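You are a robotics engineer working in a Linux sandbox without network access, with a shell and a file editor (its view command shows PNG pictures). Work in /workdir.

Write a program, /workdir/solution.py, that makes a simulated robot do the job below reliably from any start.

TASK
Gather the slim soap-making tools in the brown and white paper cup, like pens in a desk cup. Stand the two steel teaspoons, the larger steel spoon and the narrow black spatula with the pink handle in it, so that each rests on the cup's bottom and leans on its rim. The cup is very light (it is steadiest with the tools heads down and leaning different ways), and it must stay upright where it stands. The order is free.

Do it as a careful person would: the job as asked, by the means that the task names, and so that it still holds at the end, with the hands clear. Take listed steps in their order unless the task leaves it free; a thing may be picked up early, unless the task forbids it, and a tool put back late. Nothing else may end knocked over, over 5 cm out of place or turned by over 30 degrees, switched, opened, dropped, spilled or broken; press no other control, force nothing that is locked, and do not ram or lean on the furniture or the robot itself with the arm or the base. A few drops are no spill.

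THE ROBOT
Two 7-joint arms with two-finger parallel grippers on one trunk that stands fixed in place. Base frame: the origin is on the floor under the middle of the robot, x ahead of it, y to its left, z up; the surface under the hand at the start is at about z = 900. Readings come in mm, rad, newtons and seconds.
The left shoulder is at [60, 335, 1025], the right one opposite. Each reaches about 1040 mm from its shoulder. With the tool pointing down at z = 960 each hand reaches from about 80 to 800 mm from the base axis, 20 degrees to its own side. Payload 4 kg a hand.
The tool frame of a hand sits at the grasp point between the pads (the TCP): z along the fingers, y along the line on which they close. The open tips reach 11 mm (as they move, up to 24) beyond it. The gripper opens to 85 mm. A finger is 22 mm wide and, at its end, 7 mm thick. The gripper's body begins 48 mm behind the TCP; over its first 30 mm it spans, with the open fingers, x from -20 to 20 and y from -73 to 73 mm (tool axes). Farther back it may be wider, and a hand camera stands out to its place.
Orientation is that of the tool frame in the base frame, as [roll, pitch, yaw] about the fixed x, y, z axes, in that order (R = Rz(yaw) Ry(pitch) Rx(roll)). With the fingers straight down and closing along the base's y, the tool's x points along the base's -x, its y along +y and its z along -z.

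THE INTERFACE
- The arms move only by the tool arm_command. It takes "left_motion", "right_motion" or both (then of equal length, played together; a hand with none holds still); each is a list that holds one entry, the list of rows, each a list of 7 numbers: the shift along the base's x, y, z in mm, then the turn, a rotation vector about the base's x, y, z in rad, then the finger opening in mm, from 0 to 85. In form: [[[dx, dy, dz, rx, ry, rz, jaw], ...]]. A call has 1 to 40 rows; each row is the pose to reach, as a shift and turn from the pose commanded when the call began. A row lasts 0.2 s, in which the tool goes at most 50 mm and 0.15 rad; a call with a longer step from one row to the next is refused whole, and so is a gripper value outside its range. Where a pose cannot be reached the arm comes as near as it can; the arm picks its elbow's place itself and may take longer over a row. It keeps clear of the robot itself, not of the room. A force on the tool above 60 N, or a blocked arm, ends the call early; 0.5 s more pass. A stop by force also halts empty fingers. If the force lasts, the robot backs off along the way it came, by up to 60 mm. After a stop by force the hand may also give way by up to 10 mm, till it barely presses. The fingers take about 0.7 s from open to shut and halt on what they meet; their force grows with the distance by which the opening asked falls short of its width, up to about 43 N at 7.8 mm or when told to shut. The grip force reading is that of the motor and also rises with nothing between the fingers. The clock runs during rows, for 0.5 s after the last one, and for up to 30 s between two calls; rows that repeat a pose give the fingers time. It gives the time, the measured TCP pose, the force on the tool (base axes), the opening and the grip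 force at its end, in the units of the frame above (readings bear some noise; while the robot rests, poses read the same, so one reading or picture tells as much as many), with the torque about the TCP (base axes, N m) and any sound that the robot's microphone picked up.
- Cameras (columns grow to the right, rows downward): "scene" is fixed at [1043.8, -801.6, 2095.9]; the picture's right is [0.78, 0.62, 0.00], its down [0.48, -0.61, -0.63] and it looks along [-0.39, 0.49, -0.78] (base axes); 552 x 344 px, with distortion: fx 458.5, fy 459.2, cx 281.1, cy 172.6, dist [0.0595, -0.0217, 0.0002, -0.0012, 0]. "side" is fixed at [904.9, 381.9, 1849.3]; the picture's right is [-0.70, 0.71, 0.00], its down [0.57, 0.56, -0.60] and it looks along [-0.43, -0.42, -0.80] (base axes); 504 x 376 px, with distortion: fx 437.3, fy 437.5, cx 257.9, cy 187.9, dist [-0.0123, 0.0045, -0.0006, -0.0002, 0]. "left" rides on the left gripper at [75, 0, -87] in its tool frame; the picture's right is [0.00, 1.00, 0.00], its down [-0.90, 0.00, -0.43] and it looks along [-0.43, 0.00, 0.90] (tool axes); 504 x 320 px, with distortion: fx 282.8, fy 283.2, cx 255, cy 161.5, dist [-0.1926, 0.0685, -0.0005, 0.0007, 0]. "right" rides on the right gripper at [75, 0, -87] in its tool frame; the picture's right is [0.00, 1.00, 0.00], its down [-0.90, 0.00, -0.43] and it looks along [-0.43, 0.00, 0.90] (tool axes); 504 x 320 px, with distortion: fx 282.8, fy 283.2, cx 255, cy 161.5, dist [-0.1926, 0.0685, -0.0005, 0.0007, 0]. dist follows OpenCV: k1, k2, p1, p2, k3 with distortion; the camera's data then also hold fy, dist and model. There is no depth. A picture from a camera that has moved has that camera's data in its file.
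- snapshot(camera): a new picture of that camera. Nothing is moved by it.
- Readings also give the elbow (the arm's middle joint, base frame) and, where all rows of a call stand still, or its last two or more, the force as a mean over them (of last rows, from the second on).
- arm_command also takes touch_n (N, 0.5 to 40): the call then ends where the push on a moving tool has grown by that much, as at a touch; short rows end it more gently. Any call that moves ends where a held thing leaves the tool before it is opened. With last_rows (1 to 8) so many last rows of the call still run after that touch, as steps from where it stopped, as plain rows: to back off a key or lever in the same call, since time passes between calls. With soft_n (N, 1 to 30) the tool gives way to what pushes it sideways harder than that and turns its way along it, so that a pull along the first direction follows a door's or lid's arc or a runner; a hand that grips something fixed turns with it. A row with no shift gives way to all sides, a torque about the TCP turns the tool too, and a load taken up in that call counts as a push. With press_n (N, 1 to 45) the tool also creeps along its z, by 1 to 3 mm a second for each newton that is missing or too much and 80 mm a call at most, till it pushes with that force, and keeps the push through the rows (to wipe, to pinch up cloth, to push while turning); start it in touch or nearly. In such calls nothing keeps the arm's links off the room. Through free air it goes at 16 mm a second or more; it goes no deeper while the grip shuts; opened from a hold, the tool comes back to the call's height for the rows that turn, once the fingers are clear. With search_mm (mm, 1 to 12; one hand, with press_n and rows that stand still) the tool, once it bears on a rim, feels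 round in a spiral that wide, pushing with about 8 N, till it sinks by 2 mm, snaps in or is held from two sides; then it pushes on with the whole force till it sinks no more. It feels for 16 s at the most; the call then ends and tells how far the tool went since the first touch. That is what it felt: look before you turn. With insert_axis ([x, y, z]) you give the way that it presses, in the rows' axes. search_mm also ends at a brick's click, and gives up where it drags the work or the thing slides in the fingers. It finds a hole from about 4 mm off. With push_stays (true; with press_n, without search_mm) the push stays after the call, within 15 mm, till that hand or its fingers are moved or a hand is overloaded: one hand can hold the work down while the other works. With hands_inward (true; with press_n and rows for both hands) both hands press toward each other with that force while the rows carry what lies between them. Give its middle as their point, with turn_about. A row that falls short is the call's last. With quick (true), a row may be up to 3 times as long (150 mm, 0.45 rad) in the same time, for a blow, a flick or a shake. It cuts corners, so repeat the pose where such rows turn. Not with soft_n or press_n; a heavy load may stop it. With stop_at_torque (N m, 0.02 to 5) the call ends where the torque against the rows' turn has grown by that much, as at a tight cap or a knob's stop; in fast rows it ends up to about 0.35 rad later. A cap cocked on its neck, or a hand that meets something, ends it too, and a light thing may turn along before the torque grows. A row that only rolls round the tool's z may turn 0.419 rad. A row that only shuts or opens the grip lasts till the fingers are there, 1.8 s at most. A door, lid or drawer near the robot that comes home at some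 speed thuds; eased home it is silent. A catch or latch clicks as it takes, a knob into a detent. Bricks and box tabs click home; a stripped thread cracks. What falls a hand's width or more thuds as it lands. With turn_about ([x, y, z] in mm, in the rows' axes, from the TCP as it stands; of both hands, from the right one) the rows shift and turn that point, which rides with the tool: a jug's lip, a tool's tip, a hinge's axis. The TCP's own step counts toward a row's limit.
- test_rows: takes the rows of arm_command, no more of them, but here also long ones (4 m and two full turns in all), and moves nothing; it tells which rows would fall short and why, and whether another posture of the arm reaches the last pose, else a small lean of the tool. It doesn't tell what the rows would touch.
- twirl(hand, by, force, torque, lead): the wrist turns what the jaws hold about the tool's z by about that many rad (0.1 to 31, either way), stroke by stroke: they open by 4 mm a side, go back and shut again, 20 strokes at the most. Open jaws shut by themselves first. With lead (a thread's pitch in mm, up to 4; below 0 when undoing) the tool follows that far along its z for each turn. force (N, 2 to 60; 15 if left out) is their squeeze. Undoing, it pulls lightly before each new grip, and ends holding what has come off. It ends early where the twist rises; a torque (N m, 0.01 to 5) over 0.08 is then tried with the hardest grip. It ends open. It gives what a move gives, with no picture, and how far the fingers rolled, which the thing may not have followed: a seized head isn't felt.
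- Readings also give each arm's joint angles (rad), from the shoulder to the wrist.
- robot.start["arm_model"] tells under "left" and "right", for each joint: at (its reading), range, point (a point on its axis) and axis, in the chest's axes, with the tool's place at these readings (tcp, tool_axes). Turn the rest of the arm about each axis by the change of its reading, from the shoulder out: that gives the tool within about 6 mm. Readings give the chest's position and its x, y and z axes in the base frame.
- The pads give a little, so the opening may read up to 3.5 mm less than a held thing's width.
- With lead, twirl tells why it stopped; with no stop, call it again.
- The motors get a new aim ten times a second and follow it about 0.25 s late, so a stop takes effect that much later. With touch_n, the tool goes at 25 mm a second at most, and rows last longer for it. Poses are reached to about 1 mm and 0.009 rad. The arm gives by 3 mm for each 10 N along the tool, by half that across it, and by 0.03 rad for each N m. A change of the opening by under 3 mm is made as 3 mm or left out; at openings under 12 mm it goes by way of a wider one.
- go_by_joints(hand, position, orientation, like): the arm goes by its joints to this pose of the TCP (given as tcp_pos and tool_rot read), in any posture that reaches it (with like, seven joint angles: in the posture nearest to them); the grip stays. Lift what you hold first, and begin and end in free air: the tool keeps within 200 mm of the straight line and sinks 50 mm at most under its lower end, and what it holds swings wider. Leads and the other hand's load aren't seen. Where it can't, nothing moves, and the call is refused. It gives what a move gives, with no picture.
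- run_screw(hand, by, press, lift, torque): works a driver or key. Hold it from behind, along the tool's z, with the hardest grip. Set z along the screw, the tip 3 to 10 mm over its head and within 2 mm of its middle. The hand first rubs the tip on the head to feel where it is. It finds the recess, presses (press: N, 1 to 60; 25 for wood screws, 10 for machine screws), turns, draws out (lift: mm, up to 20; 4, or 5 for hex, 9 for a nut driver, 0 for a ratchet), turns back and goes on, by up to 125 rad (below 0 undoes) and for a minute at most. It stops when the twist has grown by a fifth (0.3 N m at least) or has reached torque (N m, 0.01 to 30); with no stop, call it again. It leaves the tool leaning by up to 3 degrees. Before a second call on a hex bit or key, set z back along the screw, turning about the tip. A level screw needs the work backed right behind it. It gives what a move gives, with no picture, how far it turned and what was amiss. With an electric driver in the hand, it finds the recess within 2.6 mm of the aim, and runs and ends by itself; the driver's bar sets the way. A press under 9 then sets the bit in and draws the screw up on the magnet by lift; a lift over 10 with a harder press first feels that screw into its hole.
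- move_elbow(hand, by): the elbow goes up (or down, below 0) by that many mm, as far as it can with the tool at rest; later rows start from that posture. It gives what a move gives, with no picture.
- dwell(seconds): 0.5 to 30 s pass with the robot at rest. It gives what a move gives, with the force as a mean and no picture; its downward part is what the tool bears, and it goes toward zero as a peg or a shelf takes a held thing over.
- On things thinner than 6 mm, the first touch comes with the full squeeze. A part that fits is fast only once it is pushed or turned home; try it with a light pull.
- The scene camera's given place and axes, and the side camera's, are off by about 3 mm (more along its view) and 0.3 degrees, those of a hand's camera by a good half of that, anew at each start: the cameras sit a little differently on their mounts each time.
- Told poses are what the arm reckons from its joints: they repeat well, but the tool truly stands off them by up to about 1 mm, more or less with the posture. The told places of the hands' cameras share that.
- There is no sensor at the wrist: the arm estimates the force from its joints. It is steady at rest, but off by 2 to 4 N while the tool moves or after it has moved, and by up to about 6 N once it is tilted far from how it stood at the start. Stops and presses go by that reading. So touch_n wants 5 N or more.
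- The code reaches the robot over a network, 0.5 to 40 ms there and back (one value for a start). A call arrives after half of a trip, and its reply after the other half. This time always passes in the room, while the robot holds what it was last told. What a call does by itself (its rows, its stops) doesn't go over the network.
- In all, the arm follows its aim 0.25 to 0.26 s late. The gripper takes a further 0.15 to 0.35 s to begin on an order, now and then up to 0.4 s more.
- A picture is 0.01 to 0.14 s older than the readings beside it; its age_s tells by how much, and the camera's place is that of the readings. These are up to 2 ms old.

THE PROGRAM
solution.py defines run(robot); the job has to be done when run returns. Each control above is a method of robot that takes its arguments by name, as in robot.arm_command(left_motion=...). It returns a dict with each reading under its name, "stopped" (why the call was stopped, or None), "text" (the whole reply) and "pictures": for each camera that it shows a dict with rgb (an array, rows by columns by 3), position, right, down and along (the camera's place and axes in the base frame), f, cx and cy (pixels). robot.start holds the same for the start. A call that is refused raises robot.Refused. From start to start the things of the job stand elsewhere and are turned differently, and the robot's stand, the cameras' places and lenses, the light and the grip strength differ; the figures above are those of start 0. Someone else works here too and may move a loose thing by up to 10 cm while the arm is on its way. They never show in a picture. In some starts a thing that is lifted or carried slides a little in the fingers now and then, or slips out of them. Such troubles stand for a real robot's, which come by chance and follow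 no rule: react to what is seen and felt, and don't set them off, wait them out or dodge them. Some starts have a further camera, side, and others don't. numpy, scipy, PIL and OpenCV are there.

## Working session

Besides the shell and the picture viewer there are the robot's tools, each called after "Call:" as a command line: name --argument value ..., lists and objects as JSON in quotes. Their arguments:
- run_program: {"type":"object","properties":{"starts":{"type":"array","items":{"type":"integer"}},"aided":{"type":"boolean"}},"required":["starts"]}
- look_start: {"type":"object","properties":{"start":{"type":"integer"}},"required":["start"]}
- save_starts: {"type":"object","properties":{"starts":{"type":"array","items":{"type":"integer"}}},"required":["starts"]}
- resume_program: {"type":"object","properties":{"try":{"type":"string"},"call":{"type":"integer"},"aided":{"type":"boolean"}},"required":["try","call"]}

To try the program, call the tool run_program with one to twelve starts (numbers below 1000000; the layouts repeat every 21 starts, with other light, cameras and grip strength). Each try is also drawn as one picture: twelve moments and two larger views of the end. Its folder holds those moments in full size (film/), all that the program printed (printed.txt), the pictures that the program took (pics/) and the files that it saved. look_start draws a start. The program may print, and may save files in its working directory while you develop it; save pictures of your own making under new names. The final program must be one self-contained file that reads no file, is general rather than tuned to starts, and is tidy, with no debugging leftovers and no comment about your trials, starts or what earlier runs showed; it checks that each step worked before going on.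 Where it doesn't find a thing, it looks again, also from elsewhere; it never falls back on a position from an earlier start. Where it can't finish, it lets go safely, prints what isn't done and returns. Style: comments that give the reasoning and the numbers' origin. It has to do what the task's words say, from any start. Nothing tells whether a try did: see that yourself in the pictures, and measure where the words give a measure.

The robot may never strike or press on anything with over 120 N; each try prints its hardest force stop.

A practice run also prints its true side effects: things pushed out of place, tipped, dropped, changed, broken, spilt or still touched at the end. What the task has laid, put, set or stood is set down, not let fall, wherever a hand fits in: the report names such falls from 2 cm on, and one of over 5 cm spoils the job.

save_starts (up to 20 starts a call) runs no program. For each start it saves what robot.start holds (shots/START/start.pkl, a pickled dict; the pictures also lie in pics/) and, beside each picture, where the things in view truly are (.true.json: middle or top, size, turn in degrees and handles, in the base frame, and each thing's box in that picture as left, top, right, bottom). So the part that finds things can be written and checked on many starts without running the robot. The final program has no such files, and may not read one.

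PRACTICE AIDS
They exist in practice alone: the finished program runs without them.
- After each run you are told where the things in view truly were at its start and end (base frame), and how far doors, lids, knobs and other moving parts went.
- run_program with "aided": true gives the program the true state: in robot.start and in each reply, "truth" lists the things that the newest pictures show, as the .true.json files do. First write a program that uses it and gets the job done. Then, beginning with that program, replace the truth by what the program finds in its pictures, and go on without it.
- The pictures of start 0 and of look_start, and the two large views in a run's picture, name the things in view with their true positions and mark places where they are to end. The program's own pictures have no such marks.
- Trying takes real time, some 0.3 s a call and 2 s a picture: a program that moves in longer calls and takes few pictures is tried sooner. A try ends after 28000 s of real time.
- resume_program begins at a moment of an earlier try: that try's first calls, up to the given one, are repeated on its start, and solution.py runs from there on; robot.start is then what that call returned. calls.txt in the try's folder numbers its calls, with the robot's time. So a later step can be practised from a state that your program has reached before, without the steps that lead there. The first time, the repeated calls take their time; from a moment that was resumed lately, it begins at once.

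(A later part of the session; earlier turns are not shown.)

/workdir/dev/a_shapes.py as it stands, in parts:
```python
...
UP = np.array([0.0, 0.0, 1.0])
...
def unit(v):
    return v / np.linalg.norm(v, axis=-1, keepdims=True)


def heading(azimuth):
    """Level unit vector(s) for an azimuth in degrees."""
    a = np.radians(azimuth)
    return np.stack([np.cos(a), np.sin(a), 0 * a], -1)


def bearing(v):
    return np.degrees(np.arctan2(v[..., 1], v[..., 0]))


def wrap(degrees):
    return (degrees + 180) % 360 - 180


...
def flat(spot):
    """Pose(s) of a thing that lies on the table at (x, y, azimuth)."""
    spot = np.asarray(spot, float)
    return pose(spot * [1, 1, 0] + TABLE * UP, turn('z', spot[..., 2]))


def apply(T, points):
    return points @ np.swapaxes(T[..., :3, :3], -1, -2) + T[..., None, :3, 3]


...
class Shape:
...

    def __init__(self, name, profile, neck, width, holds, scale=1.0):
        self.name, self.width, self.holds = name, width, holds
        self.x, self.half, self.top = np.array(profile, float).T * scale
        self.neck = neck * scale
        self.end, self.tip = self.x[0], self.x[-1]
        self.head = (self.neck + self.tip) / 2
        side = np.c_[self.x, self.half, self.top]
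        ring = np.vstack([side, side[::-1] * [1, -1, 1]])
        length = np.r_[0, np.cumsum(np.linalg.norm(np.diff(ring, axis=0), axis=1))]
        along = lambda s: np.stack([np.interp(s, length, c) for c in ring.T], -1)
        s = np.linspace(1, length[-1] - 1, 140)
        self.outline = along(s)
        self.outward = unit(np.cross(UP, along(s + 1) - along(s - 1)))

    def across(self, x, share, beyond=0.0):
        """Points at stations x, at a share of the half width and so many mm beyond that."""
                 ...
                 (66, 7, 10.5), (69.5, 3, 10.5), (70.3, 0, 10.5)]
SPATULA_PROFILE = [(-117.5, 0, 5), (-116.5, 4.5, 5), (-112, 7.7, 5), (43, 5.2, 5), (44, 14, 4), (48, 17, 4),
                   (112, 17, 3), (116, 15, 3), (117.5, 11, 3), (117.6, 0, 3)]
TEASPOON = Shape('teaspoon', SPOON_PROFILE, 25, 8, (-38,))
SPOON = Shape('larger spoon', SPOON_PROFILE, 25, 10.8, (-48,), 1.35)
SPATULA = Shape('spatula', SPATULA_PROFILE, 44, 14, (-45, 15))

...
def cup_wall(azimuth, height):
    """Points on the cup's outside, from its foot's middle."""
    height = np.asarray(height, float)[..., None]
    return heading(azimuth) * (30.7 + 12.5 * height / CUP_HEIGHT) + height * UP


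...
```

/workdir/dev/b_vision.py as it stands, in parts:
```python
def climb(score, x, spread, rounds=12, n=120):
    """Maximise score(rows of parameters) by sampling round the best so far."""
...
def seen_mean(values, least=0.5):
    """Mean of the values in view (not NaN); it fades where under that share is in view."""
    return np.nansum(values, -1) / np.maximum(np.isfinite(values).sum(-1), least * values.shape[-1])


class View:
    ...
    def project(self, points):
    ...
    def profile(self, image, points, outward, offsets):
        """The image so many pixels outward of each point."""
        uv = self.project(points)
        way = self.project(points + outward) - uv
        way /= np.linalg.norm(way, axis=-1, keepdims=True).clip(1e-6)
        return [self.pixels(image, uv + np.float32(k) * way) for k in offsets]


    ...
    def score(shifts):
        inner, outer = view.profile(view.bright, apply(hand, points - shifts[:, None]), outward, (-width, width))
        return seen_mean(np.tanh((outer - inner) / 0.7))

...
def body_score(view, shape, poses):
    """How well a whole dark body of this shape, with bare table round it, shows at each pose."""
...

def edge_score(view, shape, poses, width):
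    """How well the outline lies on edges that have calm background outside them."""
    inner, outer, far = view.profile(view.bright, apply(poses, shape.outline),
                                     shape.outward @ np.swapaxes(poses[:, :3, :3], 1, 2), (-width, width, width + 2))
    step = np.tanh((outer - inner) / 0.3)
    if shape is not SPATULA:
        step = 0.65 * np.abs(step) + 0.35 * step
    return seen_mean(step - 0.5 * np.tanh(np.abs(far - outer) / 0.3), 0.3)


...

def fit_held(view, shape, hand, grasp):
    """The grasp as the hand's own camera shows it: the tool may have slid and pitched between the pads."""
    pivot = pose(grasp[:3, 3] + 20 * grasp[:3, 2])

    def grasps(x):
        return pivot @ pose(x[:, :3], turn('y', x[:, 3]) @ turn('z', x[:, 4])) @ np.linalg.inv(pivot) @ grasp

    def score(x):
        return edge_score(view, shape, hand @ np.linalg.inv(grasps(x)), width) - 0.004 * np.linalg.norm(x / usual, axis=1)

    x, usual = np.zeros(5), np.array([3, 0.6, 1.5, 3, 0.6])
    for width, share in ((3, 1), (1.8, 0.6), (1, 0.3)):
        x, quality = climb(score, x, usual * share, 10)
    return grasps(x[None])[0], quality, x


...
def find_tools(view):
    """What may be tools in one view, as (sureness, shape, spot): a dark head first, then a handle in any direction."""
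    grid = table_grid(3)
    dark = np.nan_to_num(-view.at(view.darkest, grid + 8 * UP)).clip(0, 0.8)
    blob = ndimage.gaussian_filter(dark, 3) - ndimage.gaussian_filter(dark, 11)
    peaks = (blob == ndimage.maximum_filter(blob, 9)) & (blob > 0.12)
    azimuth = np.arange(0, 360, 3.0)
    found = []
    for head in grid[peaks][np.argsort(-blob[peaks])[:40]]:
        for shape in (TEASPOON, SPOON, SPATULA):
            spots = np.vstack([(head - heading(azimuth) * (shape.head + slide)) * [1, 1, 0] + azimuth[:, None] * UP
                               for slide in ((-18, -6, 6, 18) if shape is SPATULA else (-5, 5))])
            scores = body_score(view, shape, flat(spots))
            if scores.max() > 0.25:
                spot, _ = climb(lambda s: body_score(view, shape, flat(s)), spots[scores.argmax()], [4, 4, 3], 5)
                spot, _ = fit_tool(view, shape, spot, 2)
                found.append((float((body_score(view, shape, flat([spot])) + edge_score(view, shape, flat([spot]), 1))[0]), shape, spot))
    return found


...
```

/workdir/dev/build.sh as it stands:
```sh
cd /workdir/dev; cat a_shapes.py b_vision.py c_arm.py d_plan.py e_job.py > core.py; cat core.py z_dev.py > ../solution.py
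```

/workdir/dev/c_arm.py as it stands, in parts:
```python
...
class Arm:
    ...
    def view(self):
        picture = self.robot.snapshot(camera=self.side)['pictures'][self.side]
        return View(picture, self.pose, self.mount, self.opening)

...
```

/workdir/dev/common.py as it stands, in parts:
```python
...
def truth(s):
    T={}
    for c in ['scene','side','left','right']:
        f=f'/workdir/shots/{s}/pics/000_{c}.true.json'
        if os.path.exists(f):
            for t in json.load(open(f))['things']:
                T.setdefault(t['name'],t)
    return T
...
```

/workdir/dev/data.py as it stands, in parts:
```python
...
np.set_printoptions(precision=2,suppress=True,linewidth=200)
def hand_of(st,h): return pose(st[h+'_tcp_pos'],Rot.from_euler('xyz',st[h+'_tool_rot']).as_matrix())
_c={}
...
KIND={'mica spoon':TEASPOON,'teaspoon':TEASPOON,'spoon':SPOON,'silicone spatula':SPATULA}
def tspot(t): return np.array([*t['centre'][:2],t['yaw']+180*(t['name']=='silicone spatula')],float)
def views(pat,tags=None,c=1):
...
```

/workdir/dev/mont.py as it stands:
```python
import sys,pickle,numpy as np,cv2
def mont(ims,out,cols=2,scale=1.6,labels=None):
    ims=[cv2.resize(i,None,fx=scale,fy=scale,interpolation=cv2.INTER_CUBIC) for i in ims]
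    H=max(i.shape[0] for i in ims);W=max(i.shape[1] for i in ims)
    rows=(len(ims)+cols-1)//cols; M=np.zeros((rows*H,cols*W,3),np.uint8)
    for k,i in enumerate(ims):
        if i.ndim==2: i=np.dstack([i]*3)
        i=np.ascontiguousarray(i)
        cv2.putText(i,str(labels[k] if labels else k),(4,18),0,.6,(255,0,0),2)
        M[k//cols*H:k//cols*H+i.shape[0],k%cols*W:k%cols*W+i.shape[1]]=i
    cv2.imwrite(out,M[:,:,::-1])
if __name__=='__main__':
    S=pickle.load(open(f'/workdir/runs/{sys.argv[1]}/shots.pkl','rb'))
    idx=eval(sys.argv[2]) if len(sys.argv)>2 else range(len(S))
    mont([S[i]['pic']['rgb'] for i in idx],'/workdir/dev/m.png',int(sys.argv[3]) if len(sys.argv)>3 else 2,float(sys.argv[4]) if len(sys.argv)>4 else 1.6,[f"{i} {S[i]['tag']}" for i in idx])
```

View /workdir/dev/m.png

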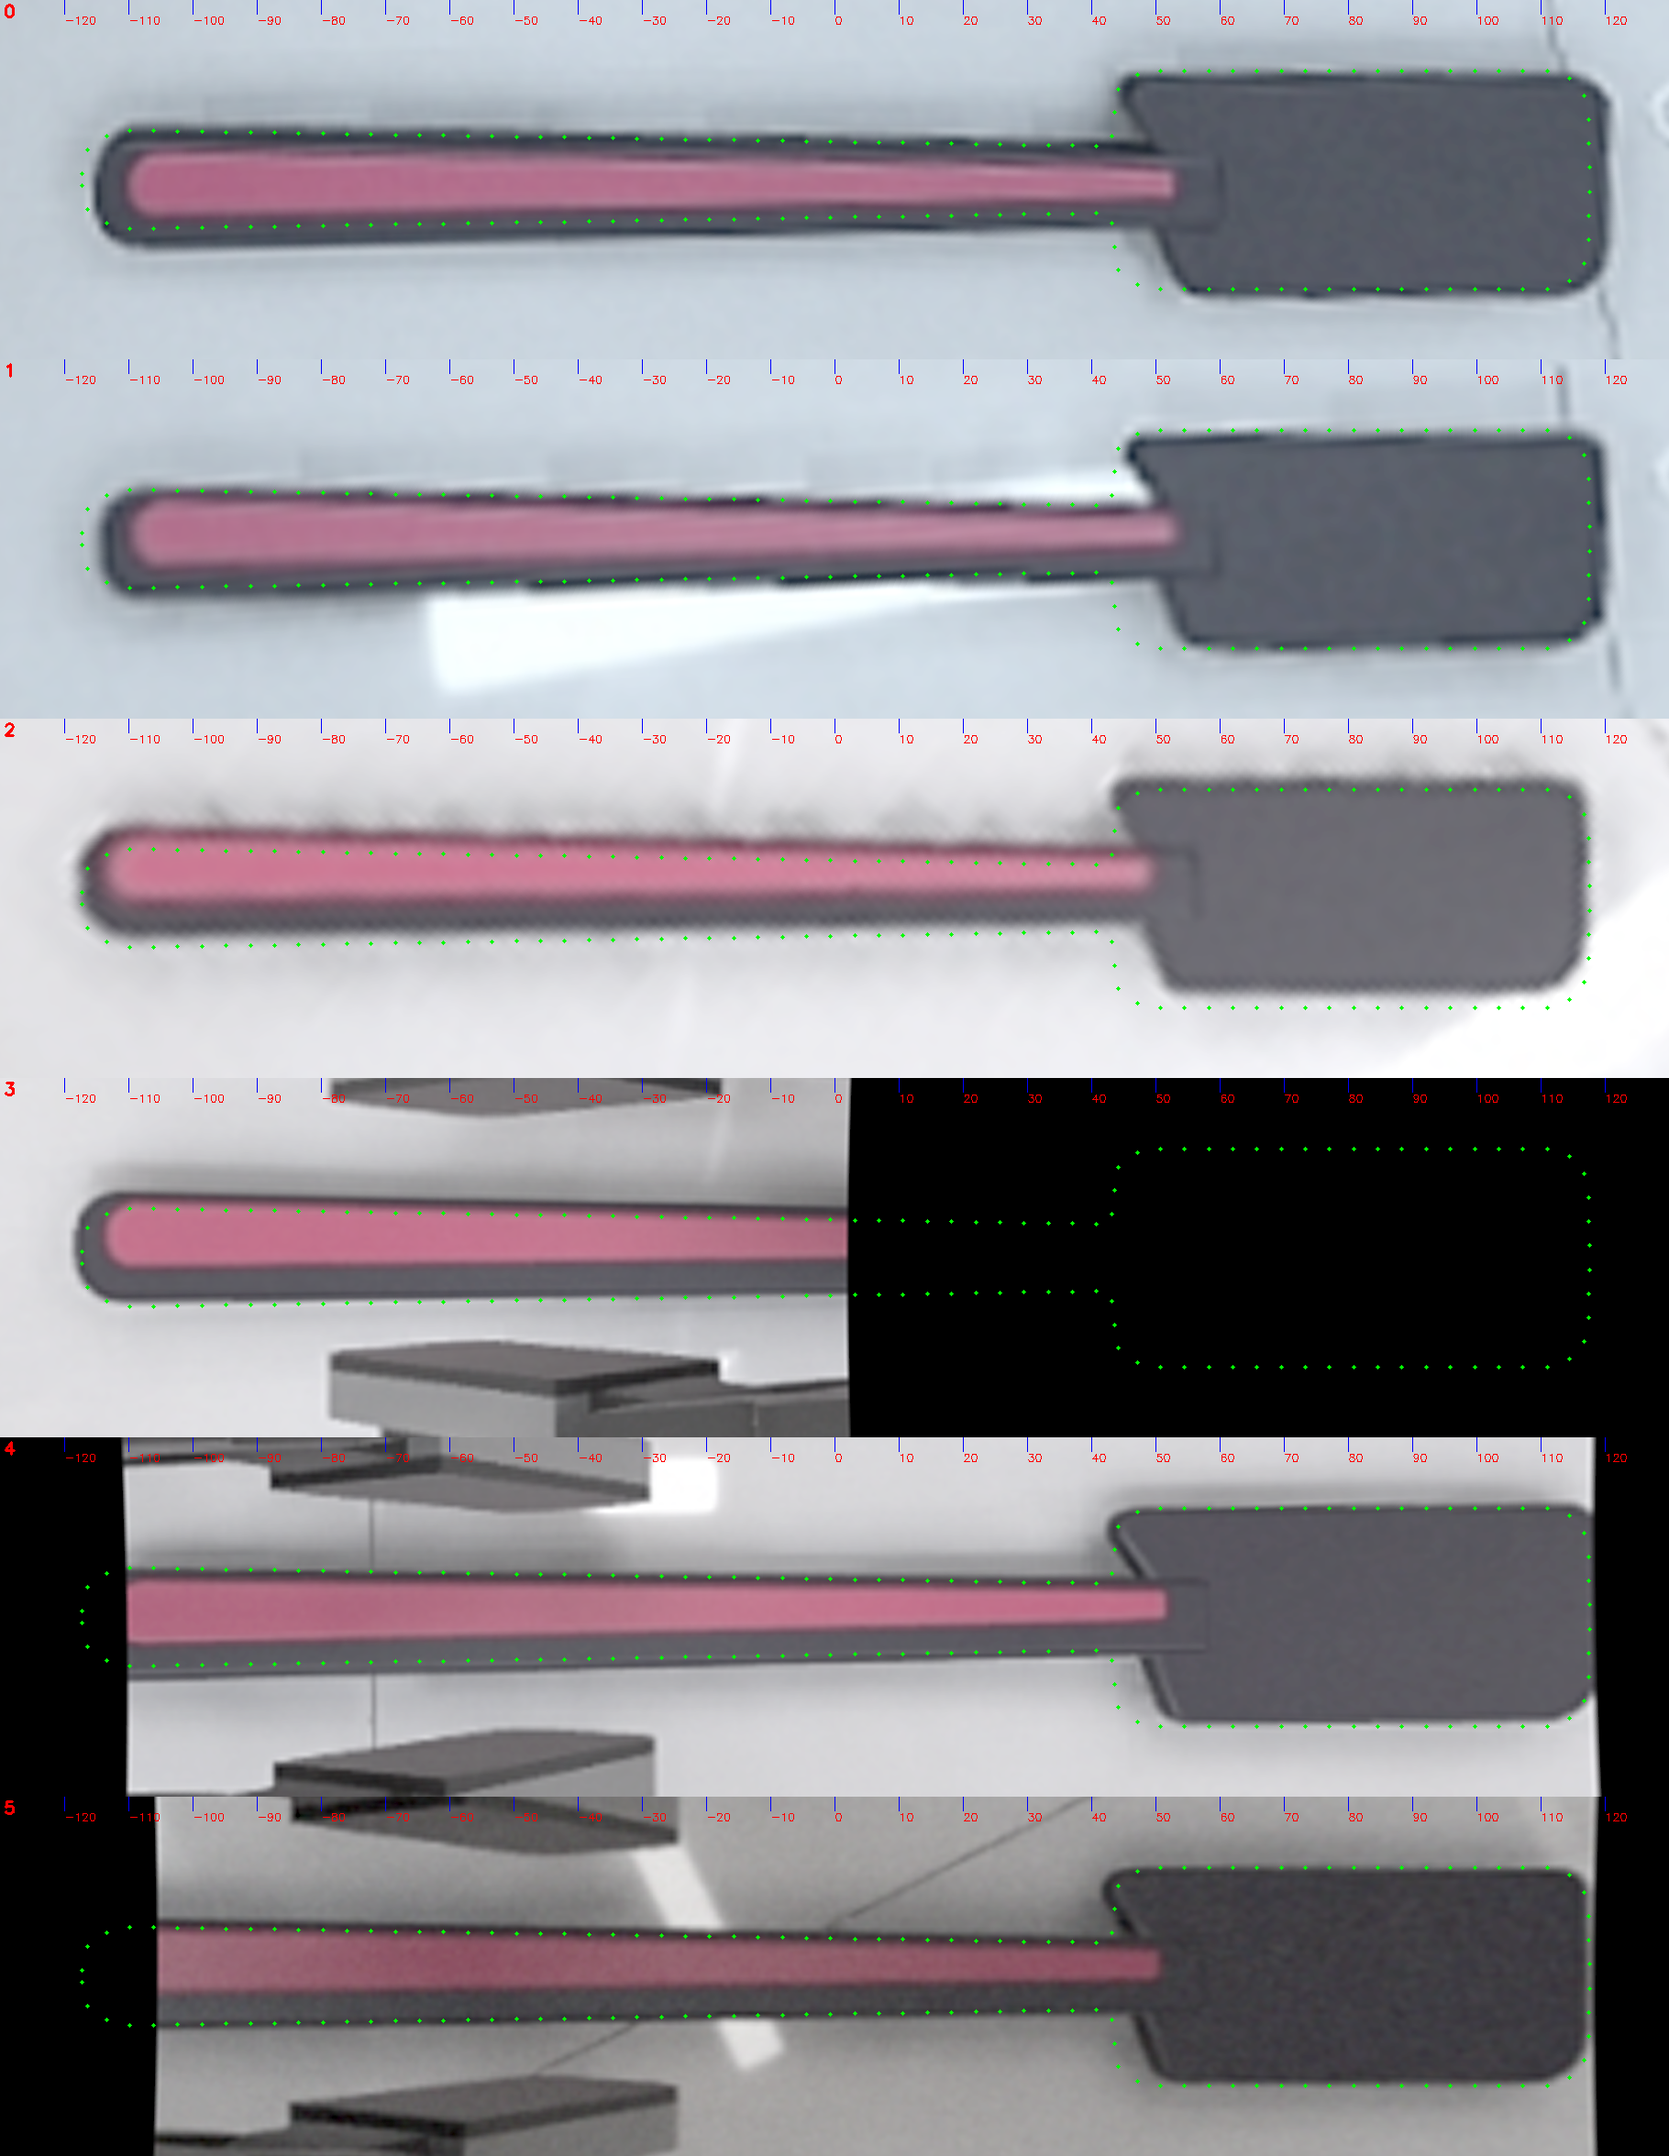

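```bash
cd /workdir/dev; python - <<'E'
import re
s=open('a_shapes.py').read()
s=s.replace("def __init__(self, name, profile, neck, width, holds, scale=1.0):","def __init__(self, name, profile, neck, width, holds, scale=1.0, slant=0.0):")
s=s.replace("""        length = np.r_[0, np.cumsum""","""        ring[:, 0] -= slant * ring[:, 1] * (np.abs(ring[:, 0] - self.neck) < 5)
        length = np.r_[0, np.cumsum""")
s=s.replace("""SPATULA_PROFILE = [(-117.5, 0, 5), (-116.5, 4.5, 5), (-112, 7.7, 5), (43, 5.2, 5), (44, 14, 4), (48, 17, 4),
                   (112, 17, 3), (116, 15, 3), (117.5, 11, 3), (117.6, 0, 3)]""","""SPATULA_PROFILE = [(-117.5, 0, 5), (-116, 4.8, 5), (-111, 8.2, 5), (47.5, 5.6, 5), (47.6, 14.5, 4), (50, 16.7, 4),
                   (112, 16.7, 3), (116, 14.5, 3), (117.5, 10, 3), (117.6, 0, 3)]""")
s=s.replace("SPATULA_PROFILE, 44, 14, (-45, 15))","SPATULA_PROFILE, 47.5, 14, (-45, 15), slant=0.32)")
open('a_shapes.py','w').write(s)
E
sh build.sh; cat > t13.py <<'E'
from data import *
import sys
D=[]
for run,i,s,sh,v in views(sys.argv[1] if len(sys.argv)>1 else '012*',['watch']):
    if 'guess' not in sh: continue
    shape={x.name:x for x in (TEASPOON,SPOON,SPATULA)}[sh['shape']]
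    ts=[tspot(t) for t in sh['truth'] or [] if KIND.get(t['name']) is shape]
    if not ts: continue
    t=min(ts,key=lambda t:np.hypot(*(t-sh['guess'])[:2]))
    key=(run,sh['shape'],tuple(np.round(np.array(sh['st'][sh['cam']+'_tcp_pos'])/6)),round(sh['st'][sh['cam']+'_tool_rot'][1],1))
    if key in [d[0] for d in D]: continue
    D.append((key,i,shape,v,sh['guess'],t))
print(len(D))
def mk(sg,deep,calm,hid,sc):
  def escore(view,shape,poses,width):
    P=apply(poses,shape.outline);O=shape.outward@np.swapaxes(poses[:,:3,:3],1,2)
    a,b,c,d=view.profile(view.bright,P,O,(-width-1.5,-width,width,width+2))
    st=np.tanh((c-b)/sc)
    if shape is SPATULA: st=st-3*view.profile(view.pink,P,O,(width,))[0].clip(0)
    else: st=(1-sg)*np.maximum(np.abs(st),deep*np.tanh(np.abs(c-a)/sc))+sg*st
    return np.nan_to_num(st-calm*np.tanh(np.abs(d-c)/sc),nan=hid).mean(-1)
  return escore
def search(score,spot,spread):
    rng=np.random.default_rng(0)
    tries=spot+rng.normal(size=(1500,3))*[spread,spread,spread*.7]
    sc=np.concatenate([score(flat(t),2) for t in np.split(tries,5)])
    res=[]
    for t in tries[np.argsort(-sc)[:4]]:
        t,_=climb(lambda s:score(flat(s),1.5),t,[2.5,2.5,1],6,96)
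        res.append(climb(lambda s:score(flat(s),1),t,[.7,.7,.4],6,64))
    return max(res,key=lambda r:r[1])
def err(a,t):
    d=heading(t[2]); e=np.r_[(a-t)[:2],0]; return np.array([e@d,np.cross(d,e)[2],wrap(a[2]-t[2])])
rng=np.random.default_rng(1); G=[d[5]+rng.normal(size=3)*[3,3,2] for d in D]
for par in [(.35,0,.5,.15,.3),(.2,0,.5,.15,.3),(.2,.7,.5,.15,.3),(.2,.7,1,.1,.3),(.1,0,.5,.15,.3),(0,0,.5,.15,.3),(.2,0,.7,.1,.2),(.2,0,.5,.15,.5),(.2,.7,.5,.25,.3)]:
    f=mk(*par); E=np.array([err(search(lambda P,w:f(v,shape,P,w),g,5)[0],t) for (key,i,shape,v,_,t),g in zip(D,G)])
    print(par,'rms',np.sqrt((E**2).mean(0)).round(2),'mean',E.mean(0).round(2),'bad',[(D[k][1],E[k].round(1).tolist()) for k in np.where((np.abs(E)>[2.2,2,1.6]).any(1))[0]])
E
python t13.py
```

```text
39
(0.35, 0, 0.5, 0.15, 0.3) rms [3.3  1.06 1.04] mean [ 0.49  0.07 -0.19] bad [(28, [2.3, 2.9, -3.3]), (52, [7.0, 3.1, -3.5]), (56, [-13.0, -3.5, 3.9]), (196, [-2.4, 1.4, -0.4]), (197, [-2.5, 1.8, -0.0]), (200, [4.5, -0.1, 0.4]), (202, [-2.4, -0.1, 0.5]), (204, [4.0, 0.2, 0.5]), (214, [4.8, -0.1, 0.4]), (45, [5.8, 0.6, -0.0]), (46, [4.1, 0.6, 0.1]), (47, [7.9, 0.6, -0.2])]
(0.2, 0, 0.5, 0.15, 0.3) rms [2.74 0.84 0.63] mean [ 0.68  0.11 -0.13] bad [(28, [6.9, 0.2, 1.0]), (52, [-5.5, 3.6, -3.0]), (56, [3.1, 0.8, 1.0]), (196, [-2.4, 1.4, -0.4]), (197, [-2.5, 1.8, -0.0]), (200, [4.5, -0.1, 0.4]), (202, [-2.4, -0.1, 0.5]), (204, [4.0, 0.2, 0.5]), (214, [4.8, -0.1, 0.4]), (45, [5.8, 0.6, -0.0]), (46, [4.1, 0.6, 0.1]), (47, [7.9, 0.6, -0.2])]
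(0.2, 0.7, 0.5, 0.15, 0.3) rms [2.6  0.62 0.49] mean [ 0.83  0.03 -0.  ] bad [(52, [7.6, 1.0, 1.4]), (196, [-2.4, 1.4, -0.4]), (197, [-2.5, 1.8, -0.0]), (200, [4.5, -0.1, 0.4]), (202, [-2.4, -0.1, 0.5]), (204, [4.0, 0.2, 0.5]), (214, [4.8, -0.1, 0.4]), (45, [5.8, 0.6, -0.0]), (46, [4.1, 0.6, 0.1]), (47, [7.9, 0.6, -0.2])]
(0.2, 0.7, 1, 0.1, 0.3) rms [6.71 0.98 0.94] mean [ 2.55 -0.02 -0.05] bad [(28, [11.4, 0.1, 0.9]), (52, [6.5, 3.1, -3.5]), (56, [-10.5, -3.5, 3.6]), (108, [10.3, 0.2, 0.9]), (195, [-2.3, 1.5, -0.5]), (196, [-2.5, 1.3, -0.5]), (197, [-2.6, 1.9, 0.0]), (200, [7.8, 0.0, 0.5]), (202, [17.1, -0.0, 0.3]), (204, [9.2, 0.2, 0.5]), (214, [24.0, -0.0, 0.3]), (39, [-2.4, 0.2, 0.6]), (45, [8.9, 0.5, -0.1]), (46, [8.1, 0.5, -0.1]), (47, [13.0, 0.7, -0.2])]
(0.1, 0, 0.5, 0.15, 0.3) rms [2.42 0.65 0.41] mean [ 0.55 -0.01 -0.02] bad [(52, [-3.2, 0.8, -0.2]), (56, [3.1, 0.8, 1.0]), (196, [-2.4, 1.4, -0.4]), (197, [-2.5, 1.8, -0.0]), (200, [4.5, -0.1, 0.4]), (202, [-2.4, -0.1, 0.5]), (204, [4.0, 0.2, 0.5]), (214, [4.8, -0.1, 0.4]), (45, [5.8, 0.6, -0.0]), (46, [4.1, 0.6, 0.1]), (47, [7.9, 0.6, -0.2])]
(0, 0, 0.5, 0.15, 0.3) rms [2.58 0.65 0.36] mean [ 0.12  0.01 -0.07] bad [(28, [-3.7, 0.4, -0.3]), (52, [-3.2, 0.8, -0.2]), (56, [-4.9, 0.8, 0.2]), (196, [-2.4, 1.4, -0.4]), (197, [-2.5, 1.8, -0.0]), (200, [4.5, -0.1, 0.4]), (202, [-2.4, -0.1, 0.5]), (204, [4.0, 0.2, 0.5]), (214, [4.8, -0.1, 0.4]), (45, [5.8, 0.6, -0.0]), (46, [4.1, 0.6, 0.1]), (47, [7.9, 0.6, -0.2])]
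(0.2, 0, 0.7, 0.1, 0.2) rms [5.03 0.99 0.88] mean [ 1.09  0.02 -0.09] bad [(28, [11.4, 0.1, 1.0]), (52, [6.1, 3.1, -3.5]), (56, [-14.0, -3.7, 3.3]), (195, [-2.3, 1.5, -0.5]), (196, [-2.5, 1.4, -0.5]), (197, [-2.8, 1.9, 0.0]), (202, [-3.3, 0.0, 0.6]), (204, [4.0, 0.4, 0.6]), (214, [18.8, 0.4, 0.6]), (45, [6.1, 0.8, 0.0]), (46, [5.6, 0.8, 0.1]), (47, [12.0, 0.8, -0.1])]
(0.2, 0, 0.5, 0.15, 0.5) rms [3.29 0.84 0.65] mean [ 0.84  0.08 -0.14] bad [(28, [7.1, 0.4, 1.2]), (52, [-6.1, 3.7, -3.0]), (196, [-2.3, 1.4, -0.2]), (197, [-2.4, 1.7, -0.0]), (200, [4.1, -0.2, 0.4]), (204, [4.0, 0.1, 0.5]), (214, [9.4, -0.0, 0.4]), (45, [8.2, 0.3, -0.1]), (46, [7.8, 0.4, -0.0]), (47, [7.6, 0.4, -0.2])]
(0.2, 0.7, 0.5, 0.25, 0.3) rms [3.2  0.84 0.63] mean [ 0.78  0.09 -0.12] bad [(28, [11.4, 0.1, 0.9]), (52, [-5.8, 3.6, -3.0]), (196, [-2.4, 1.4, -0.4]), (197, [-2.5, 1.7, -0.0]), (200, [4.1, -0.1, 0.4]), (202, [-2.3, -0.1, 0.4]), (204, [4.0, 0.2, 0.5]), (214, [8.6, 0.0, 0.4]), (45, [5.9, 0.5, -0.0]), (46, [2.8, 0.6, 0.1]), (47, [7.5, 0.5, -0.2])]
```

```bash
cd /workdir/dev; python - <<'E'
s=open('t13.py').read()
i=s.index('def mk(');j=s.index('def search')
s=s[:i]+'''def mk(sg,deep,calm,hid,sc,wx,fine):
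  def escore(view,shape,poses,width):
    P=apply(poses,shape.outline);O=shape.outward@np.swapaxes(poses[:,:3,:3],1,2)
    a,b,c,d=view.profile(view.bright,P,O,(-width-1.5,-width,width+.0,width+2))
    if shape is SPATULA: st=np.tanh((np.exp(c)-np.exp(b))/0.5)-3*view.profile(view.pink,P,O,(width,))[0].clip(0); cl=0
    else:
        st=np.tanh((c-b)/sc); st=(1-sg)*np.maximum(np.abs(st),deep*np.tanh(np.abs(c-a)/sc))+sg*st; cl=calm*(fine if width==1 else 1)
    w=1+wx*np.abs(shape.outward[:,0])
    return np.nan_to_num(st-cl*np.tanh(np.abs(d-c)/sc),nan=hid)@w/w.sum()
  return escore
'''+s[j:]
i=s.index('for par in');j=s.index('\n',i)
s=s[:i]+'for par in [(.1,0,.5,.15,.3,0,1),(.1,0,.5,.15,.3,3,1),(.1,0,.5,.15,.3,3,0),(.1,.7,.5,.15,.3,3,1),(.1,.7,.5,.15,.3,3,.3),(.1,.7,.3,.2,.3,3,1),(.1,.7,.5,.2,.3,6,1),(.1,.7,.5,.2,.4,2,1)]:'+s[j:]
open('t13.py','w').write(s)
E
python t13.py
```

```text
39
(0.1, 0, 0.5, 0.15, 0.3, 0, 1) rms [1.88 0.65 0.4 ] mean [ 0.1  -0.02 -0.03] bad [(52, [-3.2, 0.8, -0.2]), (56, [3.1, 0.8, 1.0]), (196, [-2.3, 1.5, -0.0]), (197, [-2.5, 1.8, 0.0]), (200, [4.2, -0.2, 0.5]), (204, [3.4, 0.0, 0.5]), (45, [3.3, 0.4, -0.1]), (46, [6.2, 0.3, -0.1])]
(0.1, 0, 0.5, 0.15, 0.3, 3, 1) rms [1.34 0.65 0.41] mean [-0.39 -0.02 -0.04] bad [(52, [-3.2, 0.8, -0.2]), (196, [-2.3, 1.5, -0.0]), (197, [-2.5, 1.8, 0.0]), (204, [3.2, 0.0, 0.5]), (47, [-2.8, 0.5, -0.3])]
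(0.1, 0, 0.5, 0.15, 0.3, 3, 0) rms [1.2  0.63 0.4 ] mean [-0.31 -0.01 -0.04] bad [(196, [-2.3, 1.5, -0.0]), (197, [-2.5, 1.8, 0.0]), (204, [3.2, 0.0, 0.5]), (47, [-2.8, 0.5, -0.3])]
(0.1, 0.7, 0.5, 0.15, 0.3, 3, 1) rms [1.29 0.65 0.49] mean [-0.3  -0.04 -0.  ] bad [(196, [-2.3, 1.5, -0.0]), (197, [-2.5, 1.8, 0.0]), (204, [3.2, 0.0, 0.5]), (39, [-2.2, 0.1, 0.5]), (47, [-2.8, 0.5, -0.3])]
(0.1, 0.7, 0.5, 0.15, 0.3, 3, 0.3) rms [1.21 0.64 0.47] mean [-0.25 -0.03  0.02] bad [(196, [-2.3, 1.5, -0.0]), (197, [-2.5, 1.8, 0.0]), (204, [3.2, 0.0, 0.5]), (47, [-2.8, 0.5, -0.3])]
(0.1, 0.7, 0.3, 0.2, 0.3, 3, 1) rms [1.23 0.64 0.48] mean [-0.26 -0.04 -0.  ] bad [(196, [-2.3, 1.4, -0.1]), (197, [-2.5, 1.8, 0.1]), (204, [3.2, 0.0, 0.5]), (47, [-2.7, 0.5, -0.3])]
(0.1, 0.7, 0.5, 0.2, 0.3, 6, 1) rms [1.3  0.65 0.5 ] mean [-0.28 -0.05 -0.01] bad [(196, [-2.3, 1.4, -0.1]), (197, [-2.5, 1.9, 0.1]), (204, [3.2, 0.1, 0.5]), (214, [-2.2, -0.1, 0.3]), (47, [-3.0, 0.5, -0.3])]
(0.1, 0.7, 0.5, 0.2, 0.4, 2, 1) rms [1.35 0.65 0.49] mean [-0.18 -0.04  0.03] bad [(196, [-2.3, 1.4, -0.1]), (197, [-2.5, 1.8, 0.0]), (204, [3.2, 0.0, 0.5]), (39, [-2.3, 0.2, 0.6]), (45, [3.1, 0.4, -0.1])]
```

```bash
cd /workdir/dev; cp b_vision.py b_old.txt; python - <<'E'
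s=open('a_shapes.py').read()
s=s.replace("""        self.outward = unit(np.cross(UP, along(s + 1) - along(s - 1)))
""","""        self.outward = unit(np.cross(UP, along(s + 1) - along(s - 1)))
        self.weight = 1 + 3 * np.abs(self.outward[:, 0])
""")
open('a_shapes.py','w').write(s)
s=open('b_vision.py').read()
i=s.index('def edge_score');j=s.index('def fit_held')
s=s[:i]+'''def edges(view, shape, poses, width):
    """For each point of the outline, how well it lies on an edge that has calm background outside it."""
    points, outward = apply(poses, shape.outline), shape.outward @ np.swapaxes(poses[:, :3, :3], 1, 2)
    deep, inner, outer, far = view.profile(view.bright, points, outward, (-width - 1.5, -width, width, width + 2))
    if shape is SPATULA:
        return np.tanh(2 * (np.exp(outer) - np.exp(inner))) - 3 * view.profile(view.pink, points, outward, (width,))[0]
    step = np.tanh((outer - inner) / 0.3)
    return 0.9 * np.maximum(np.abs(step), 0.7 * np.tanh(np.abs(outer - deep) / 0.3)) + 0.1 * step \\
        - 0.2 * width * np.tanh(np.abs(far - outer) / 0.3)


def edge_score(view, shape, poses, width):
    return np.nan_to_num(edges(view, shape, poses, width), nan=0.2) @ shape.weight / shape.weight.sum()


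def fit_tool(view, shape, spot, spread=5.0):
    """The tool's (x, y, azimuth) near a guess, also where only part of it shows, and how sure that is."""
    tries = spot + np.random.default_rng(0).normal(size=(int(60 * spread ** 2), 3)) * [spread, spread, 0.7 * spread]
    fits = []
    for spot in tries[np.argsort(-edge_score(view, shape, flat(tries), 2))[:int(spread)]]:
        spot, _ = climb(lambda s: edge_score(view, shape, flat(s), 1.5), spot, [2, 2, 1], 6, 96)
        fits.append(climb(lambda s: edge_score(view, shape, flat(s), 1), spot, [0.7, 0.7, 0.4], 6, 64))
    spot = max(fits, key=lambda fit: fit[1])[0]
    return spot, float(seen_mean(edges(view, shape, flat([spot]), 1.5), 0.3)[0])


'''+s[j:]
s=s.replace("""                spot, _ = fit_tool(view, shape, spot, 2)
                found.append((float((body_score(view, shape, flat([spot])) + edge_score(view, shape, flat([spot]), 1))[0]), shape, spot))""","""                spot, quality = fit_tool(view, shape, spot, 1.5)
                found.append((float(body_score(view, shape, flat([spot]))[0]) + quality, shape, spot))""")
open('b_vision.py','w').write(s)
E
sh build.sh; cat > t15.py <<'E'
from data import *
import sys,collections
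def err(a,t):
    d=heading(t[2]); e=np.r_[(a-t)[:2],0]; return np.array([e@d,np.cross(d,e)[2],wrap(a[2]-t[2])])
R=collections.defaultdict(list)
for pat in sys.argv[1:]:
  for run,i,s,sh,v in views(pat):
    if i>13 or sh['cam'] not in('left','right') or sh['tag']=='watch': continue
    R[run,s]+=[(q,shape,sp,i) for q,shape,sp in find_tools(v)]
for (run,s),F in R.items():
    T=truth(s); o=run+' '; used=set()
    for n,k in KIND.items():
        if n not in T: o+=n+'? '; continue
        t=tspot(T[n]); m=[(f[0],j) for j,f in enumerate(F) if f[1] is k and np.hypot(*(f[2]-t)[:2])<12 and abs(wrap(f[2][2]-t[2]))<12]
        used|={j for _,j in m}
        if not m: o+=f'| {n[:4]} MISS '; continue
        q,j=max(m); o+=f'| {n[:4]} {q:.2f} n{len(m)} {err(F[j][2],t).round(1)} '
    fa=sorted([f for j,f in enumerate(F) if j not in used],key=lambda f:-f[0])
    on=lambda f:min(np.hypot(*(f[2]-tspot(T[n]))[:2]) for n in KIND if n in T)<45
    print(o,'\n      false',[(round(f[0],2),f[1].name[:3],f[2].round().tolist()) for f in fa if not on(f)][:2],'wrong kind',[(round(f[0],2),f[1].name[:3]) for f in fa if on(f)][:2])
E
time python t15.py '011*' '012*'; cat > t16.py <<'E'
from data import *
import sys
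def err(a,t):
    d=heading(t[2]); e=np.r_[(a-t)[:2],0]; return np.array([e@d,np.cross(d,e)[2],wrap(a[2]-t[2])])
seen=set();rng=np.random.default_rng(1);O=[]
for pat in sys.argv[1:]:
 for run,i,s,sh,v in views(pat,['watch']):
    if 'guess' not in sh: continue
    shape={x.name:x for x in (TEASPOON,SPOON,SPATULA)}[sh['shape']]
    ts=[tspot(t) for t in sh['truth'] or [] if KIND.get(t['name']) is shape]
    if not ts: continue
    t=min(ts,key=lambda t:np.hypot(*(t-sh['guess'])[:2]))
    key=(run,sh['shape'],tuple(np.round(np.array(sh['st'][sh['cam']+'_tcp_pos'])/6)),round(sh['st'][sh['cam']+'_tool_rot'][1],1))
    if key in seen: continue
    seen.add(key); sp,q=fit_tool(v,shape,t+rng.normal(size=3)*[3,3,2]); e=err(sp,t)
    fq=max(fit_tool(v,shape,t+np.r_[heading(t[2]+k)[:2]*40,20])[1] for k in (90,-90))
    O.append([*e,q,fq])
    if (np.abs(e)>[2.2,2,1.6]).any() or q<.4 or fq>.3: print(run,i,shape.name,e,round(q,2),'elsewhere',round(fq,2))
O=np.array(O);print(len(O),'rms',np.sqrt((O[:,:3]**2).mean(0)),'q',np.percentile(O[:,3],[0,10,50]),'false',np.percentile(O[:,4],[50,90,100]))
E
python t16.py '012*'
```

```text
011_start0 | mica 1.45 n4 [-0.6 -0.7  0.3] | teas 1.48 n6 [ 0.6  0.3 -0.7] | spoo 1.70 n5 [-0.6 -1.6  0. ] | sili 1.77 n2 [ 0.2  2.7 -0.3]  
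      false [(0.94, 'lar', [1003.0, 122.0, 5.0]), (0.81, 'lar', [687.0, 194.0, 204.0])] wrong kind [(1.19, 'tea'), (1.12, 'tea')]
011_start15 | mica 1.51 n4 [ 1.8 -2.9  0.1] | teas 1.59 n2 [-2.3 -3.   1.1] | spoo 1.68 n2 [ 1.1 -1.5  0.5] | sili 1.83 n5 [ 2.7 -0.2 -0.2]  
      false [(0.89, 'tea', [563.0, -391.0, 255.0]), (0.88, 'tea', [907.0, -109.0, 233.0])] wrong kind [(1.37, 'tea'), (1.26, 'tea')]
011_start3 | mica 1.45 n5 [-0.5 -0.4  0.2] | teas 1.59 n5 [ 0.2  0.4 -0.5] | spoo 1.68 n4 [0.7 0.1 0.3] | sili 1.76 n5 [ 0.9  0.2 -0.5]  
      false [(1.14, 'tea', [830.0, 330.0, 183.0]), (1.03, 'tea', [949.0, 334.0, 3.0])] wrong kind [(1.23, 'tea'), (1.19, 'tea')]
011_start4 | mica 1.34 n4 [ 1.6 -2.6  0.6] | teas 1.65 n4 [ 1.6 -0.3  0.8] | spoo 1.49 n4 [-1.  -0.7 -0.1] | sili 1.51 n4 [-0.7 -1.3  0. ]  
      false [(0.92, 'tea', [839.0, 207.0, 177.0]), (0.91, 'tea', [1057.0, -334.0, 153.0])] wrong kind [(1.2, 'tea'), (1.11, 'tea')]
011_start5 | mica 1.61 n6 [ 0.7  1.7 -0.3] | teas 1.55 n6 [-0.6  0.2 -0. ] | spoo 1.54 n4 [-1.  -0.4  0.5] | sili 1.62 n6 [-5.3  1.   0.3]  
      false [(0.93, 'tea', [1081.0, -362.0, 336.0]), (0.86, 'lar', [729.0, 229.0, 182.0])] wrong kind [(1.2, 'tea'), (1.14, 'tea')]
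011_start8 | mica 1.54 n7 [ 0.3 -0.6 -0.2] | teas 1.10 n1 [-0.8  0.8 -0.3] | spoo 1.59 n10 [ 0.1 -0.8  0.4] | sili 1.72 n2 [-1.4 -0.6  0.3]  
      false [(1.09, 'tea', [953.0, -799.0, 39.0]), (0.98, 'tea', [785.0, 311.0, 178.0])] wrong kind [(1.31, 'tea'), (1.26, 'lar')]
012_start0 | mica 1.44 n4 [-0.6 -0.5  0.3] | teas 1.46 n4 [ 0.9  0.4 -0.2] | spoo 1.61 n5 [-0.6 -1.4 -0.1] | sili 1.78 n5 [ 0.   3.  -0.4]  
      false [(1.05, 'tea', [798.0, 228.0, 184.0]), (0.95, 'tea', [530.0, -452.0, 60.0])] wrong kind [(1.2, 'tea'), (1.16, 'tea')]
012_start2 | mica 1.55 n5 [-0.6  2.1 -0.9] | teas 1.50 n5 [0.6 0.3 0.1] | spoo 1.65 n5 [ 1.   0.8 -0. ] | sili 1.79 n6 [-0.9  0.8 -0.3]  
      false [(1.13, 'tea', [993.0, 274.0, 5.0]), (1.0, 'tea', [929.0, 224.0, 358.0])] wrong kind [(1.19, 'lar'), (1.17, 'tea')]
012_start0 26 teaspoon [ 0.77 -0.23 -0.65] 0.63 elsewhere 0.38
012_start0 28 teaspoon [1.34 0.26 1.2 ] 0.63 elsewhere 0.33
012_start0 42 teaspoon [-0.39 -0.23 -0.33] 0.64 elsewhere 0.35
012_start0 52 teaspoon [1.09 1.01 1.47] 0.59 elsewhere 0.4
012_start0 54 teaspoon [ 0.58  0.39 -0.74] 0.58 elsewhere 0.33
012_start0 56 teaspoon [0.66 0.77 0.81] 0.62 elsewhere 0.35
012_start0 60 teaspoon [ 0.39 -0.65  0.41] 0.55 elsewhere 0.32
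012_start0 108 teaspoon [-1.11 -0.66  0.83] 0.55 elsewhere 0.34
012_start0 189 larger spoon [-0.22 -0.88 -0.02] 0.71 elsewhere 0.33
012_start0 190 larger spoon [-0.24 -0.63  0.15] 0.69 elsewhere 0.35
012_start0 196 spatula [-2.22  1.26 -0.18] 0.49 elsewhere 0.0
012_start0 197 spatula [-2.47  1.63 -0.08] 0.41 elsewhere 0.0
012_start0 200 spatula [ 2.29 -0.15  0.49] 0.48 elsewhere 0.06
012_start0 204 spatula [3.25 0.05 0.51] 0.49 elsewhere 0.07
012_start2 14 teaspoon [-0.09 -0.16 -0.6 ] 0.79 elsewhere 0.33
012_start2 16 teaspoon [ 0.11 -0.14 -0.55] 0.76 elsewhere 0.33
012_start2 17 teaspoon [ 0.32 -0.12 -0.44] 0.75 elsewhere 0.34
012_start2 21 teaspoon [-0.18 -0.02  0.14] 0.75 elsewhere 0.34
012_start2 22 teaspoon [ 0.06 -0.29  0.15] 0.75 elsewhere 0.33
012_start2 28 teaspoon [-0.3  -0.06 -0.45] 0.71 elsewhere 0.36
39 rms [1.2  0.59 0.48] q [0.41 0.47 0.63] false [0.27 0.35 0.4 ]
real	1m5.197s
user	1m4.909s
sys	0m0.528s
```

```bash
cd /workdir/dev; sed -i 's/return np.tanh(2 \* (np.exp(outer) - np.exp(inner))) - 3/return 0.2 + 0.8 * np.tanh(2.5 * (np.exp(outer) - np.exp(inner))) - 3/' b_vision.py; sh build.sh; cat > t17.py <<'E'
from data import *
ims=[]
for run,i,s,sh,v in views('012*',['held','stand']):
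    t=[t for t in sh['truth'] or [] if t['name']=='used paper cup']
    if not t or len(ims)>=6 or sh['tag']!='held': continue
    t=t[0]; foot=np.r_[t['centre'][:2],900]
    if not ims: print(t)
    f=bearing(v.pos-foot)
    P=np.vstack([foot+cup_wall(f+np.linspace(-90,90,25),h) for h in (0,22,46,68,91)]+[foot+43*heading(np.arange(0,360,9.))+111.3*UP])
    c=v.project(foot+56*UP).astype(int); k=6
    im=cv2.resize(v.lens['rgb'],None,fx=k,fy=k,interpolation=cv2.INTER_CUBIC); im=(255*(im/255.)**.6).astype(np.uint8)
    for u in (v.project(P)+.5)*k: cv2.circle(im,(int(u[0]),int(u[1])),2,(255,0,0),-1)
    ims.append(im[max(0,(c[1]-65))*k:(c[1]+85)*k,max(0,c[0]-65)*k:(c[0]+55)*k])
mont(ims,'m.png',3,.8)
E
python t17.py
```

```text
{'name': 'used paper cup', 'centre': [483.0, 6.0, 956.0], 'size': [90.0, 88.0, 112.0], 'yaw': 163.0, 'tilt': 0, 'foot_top_z': [900.0, 1012.0]}
```

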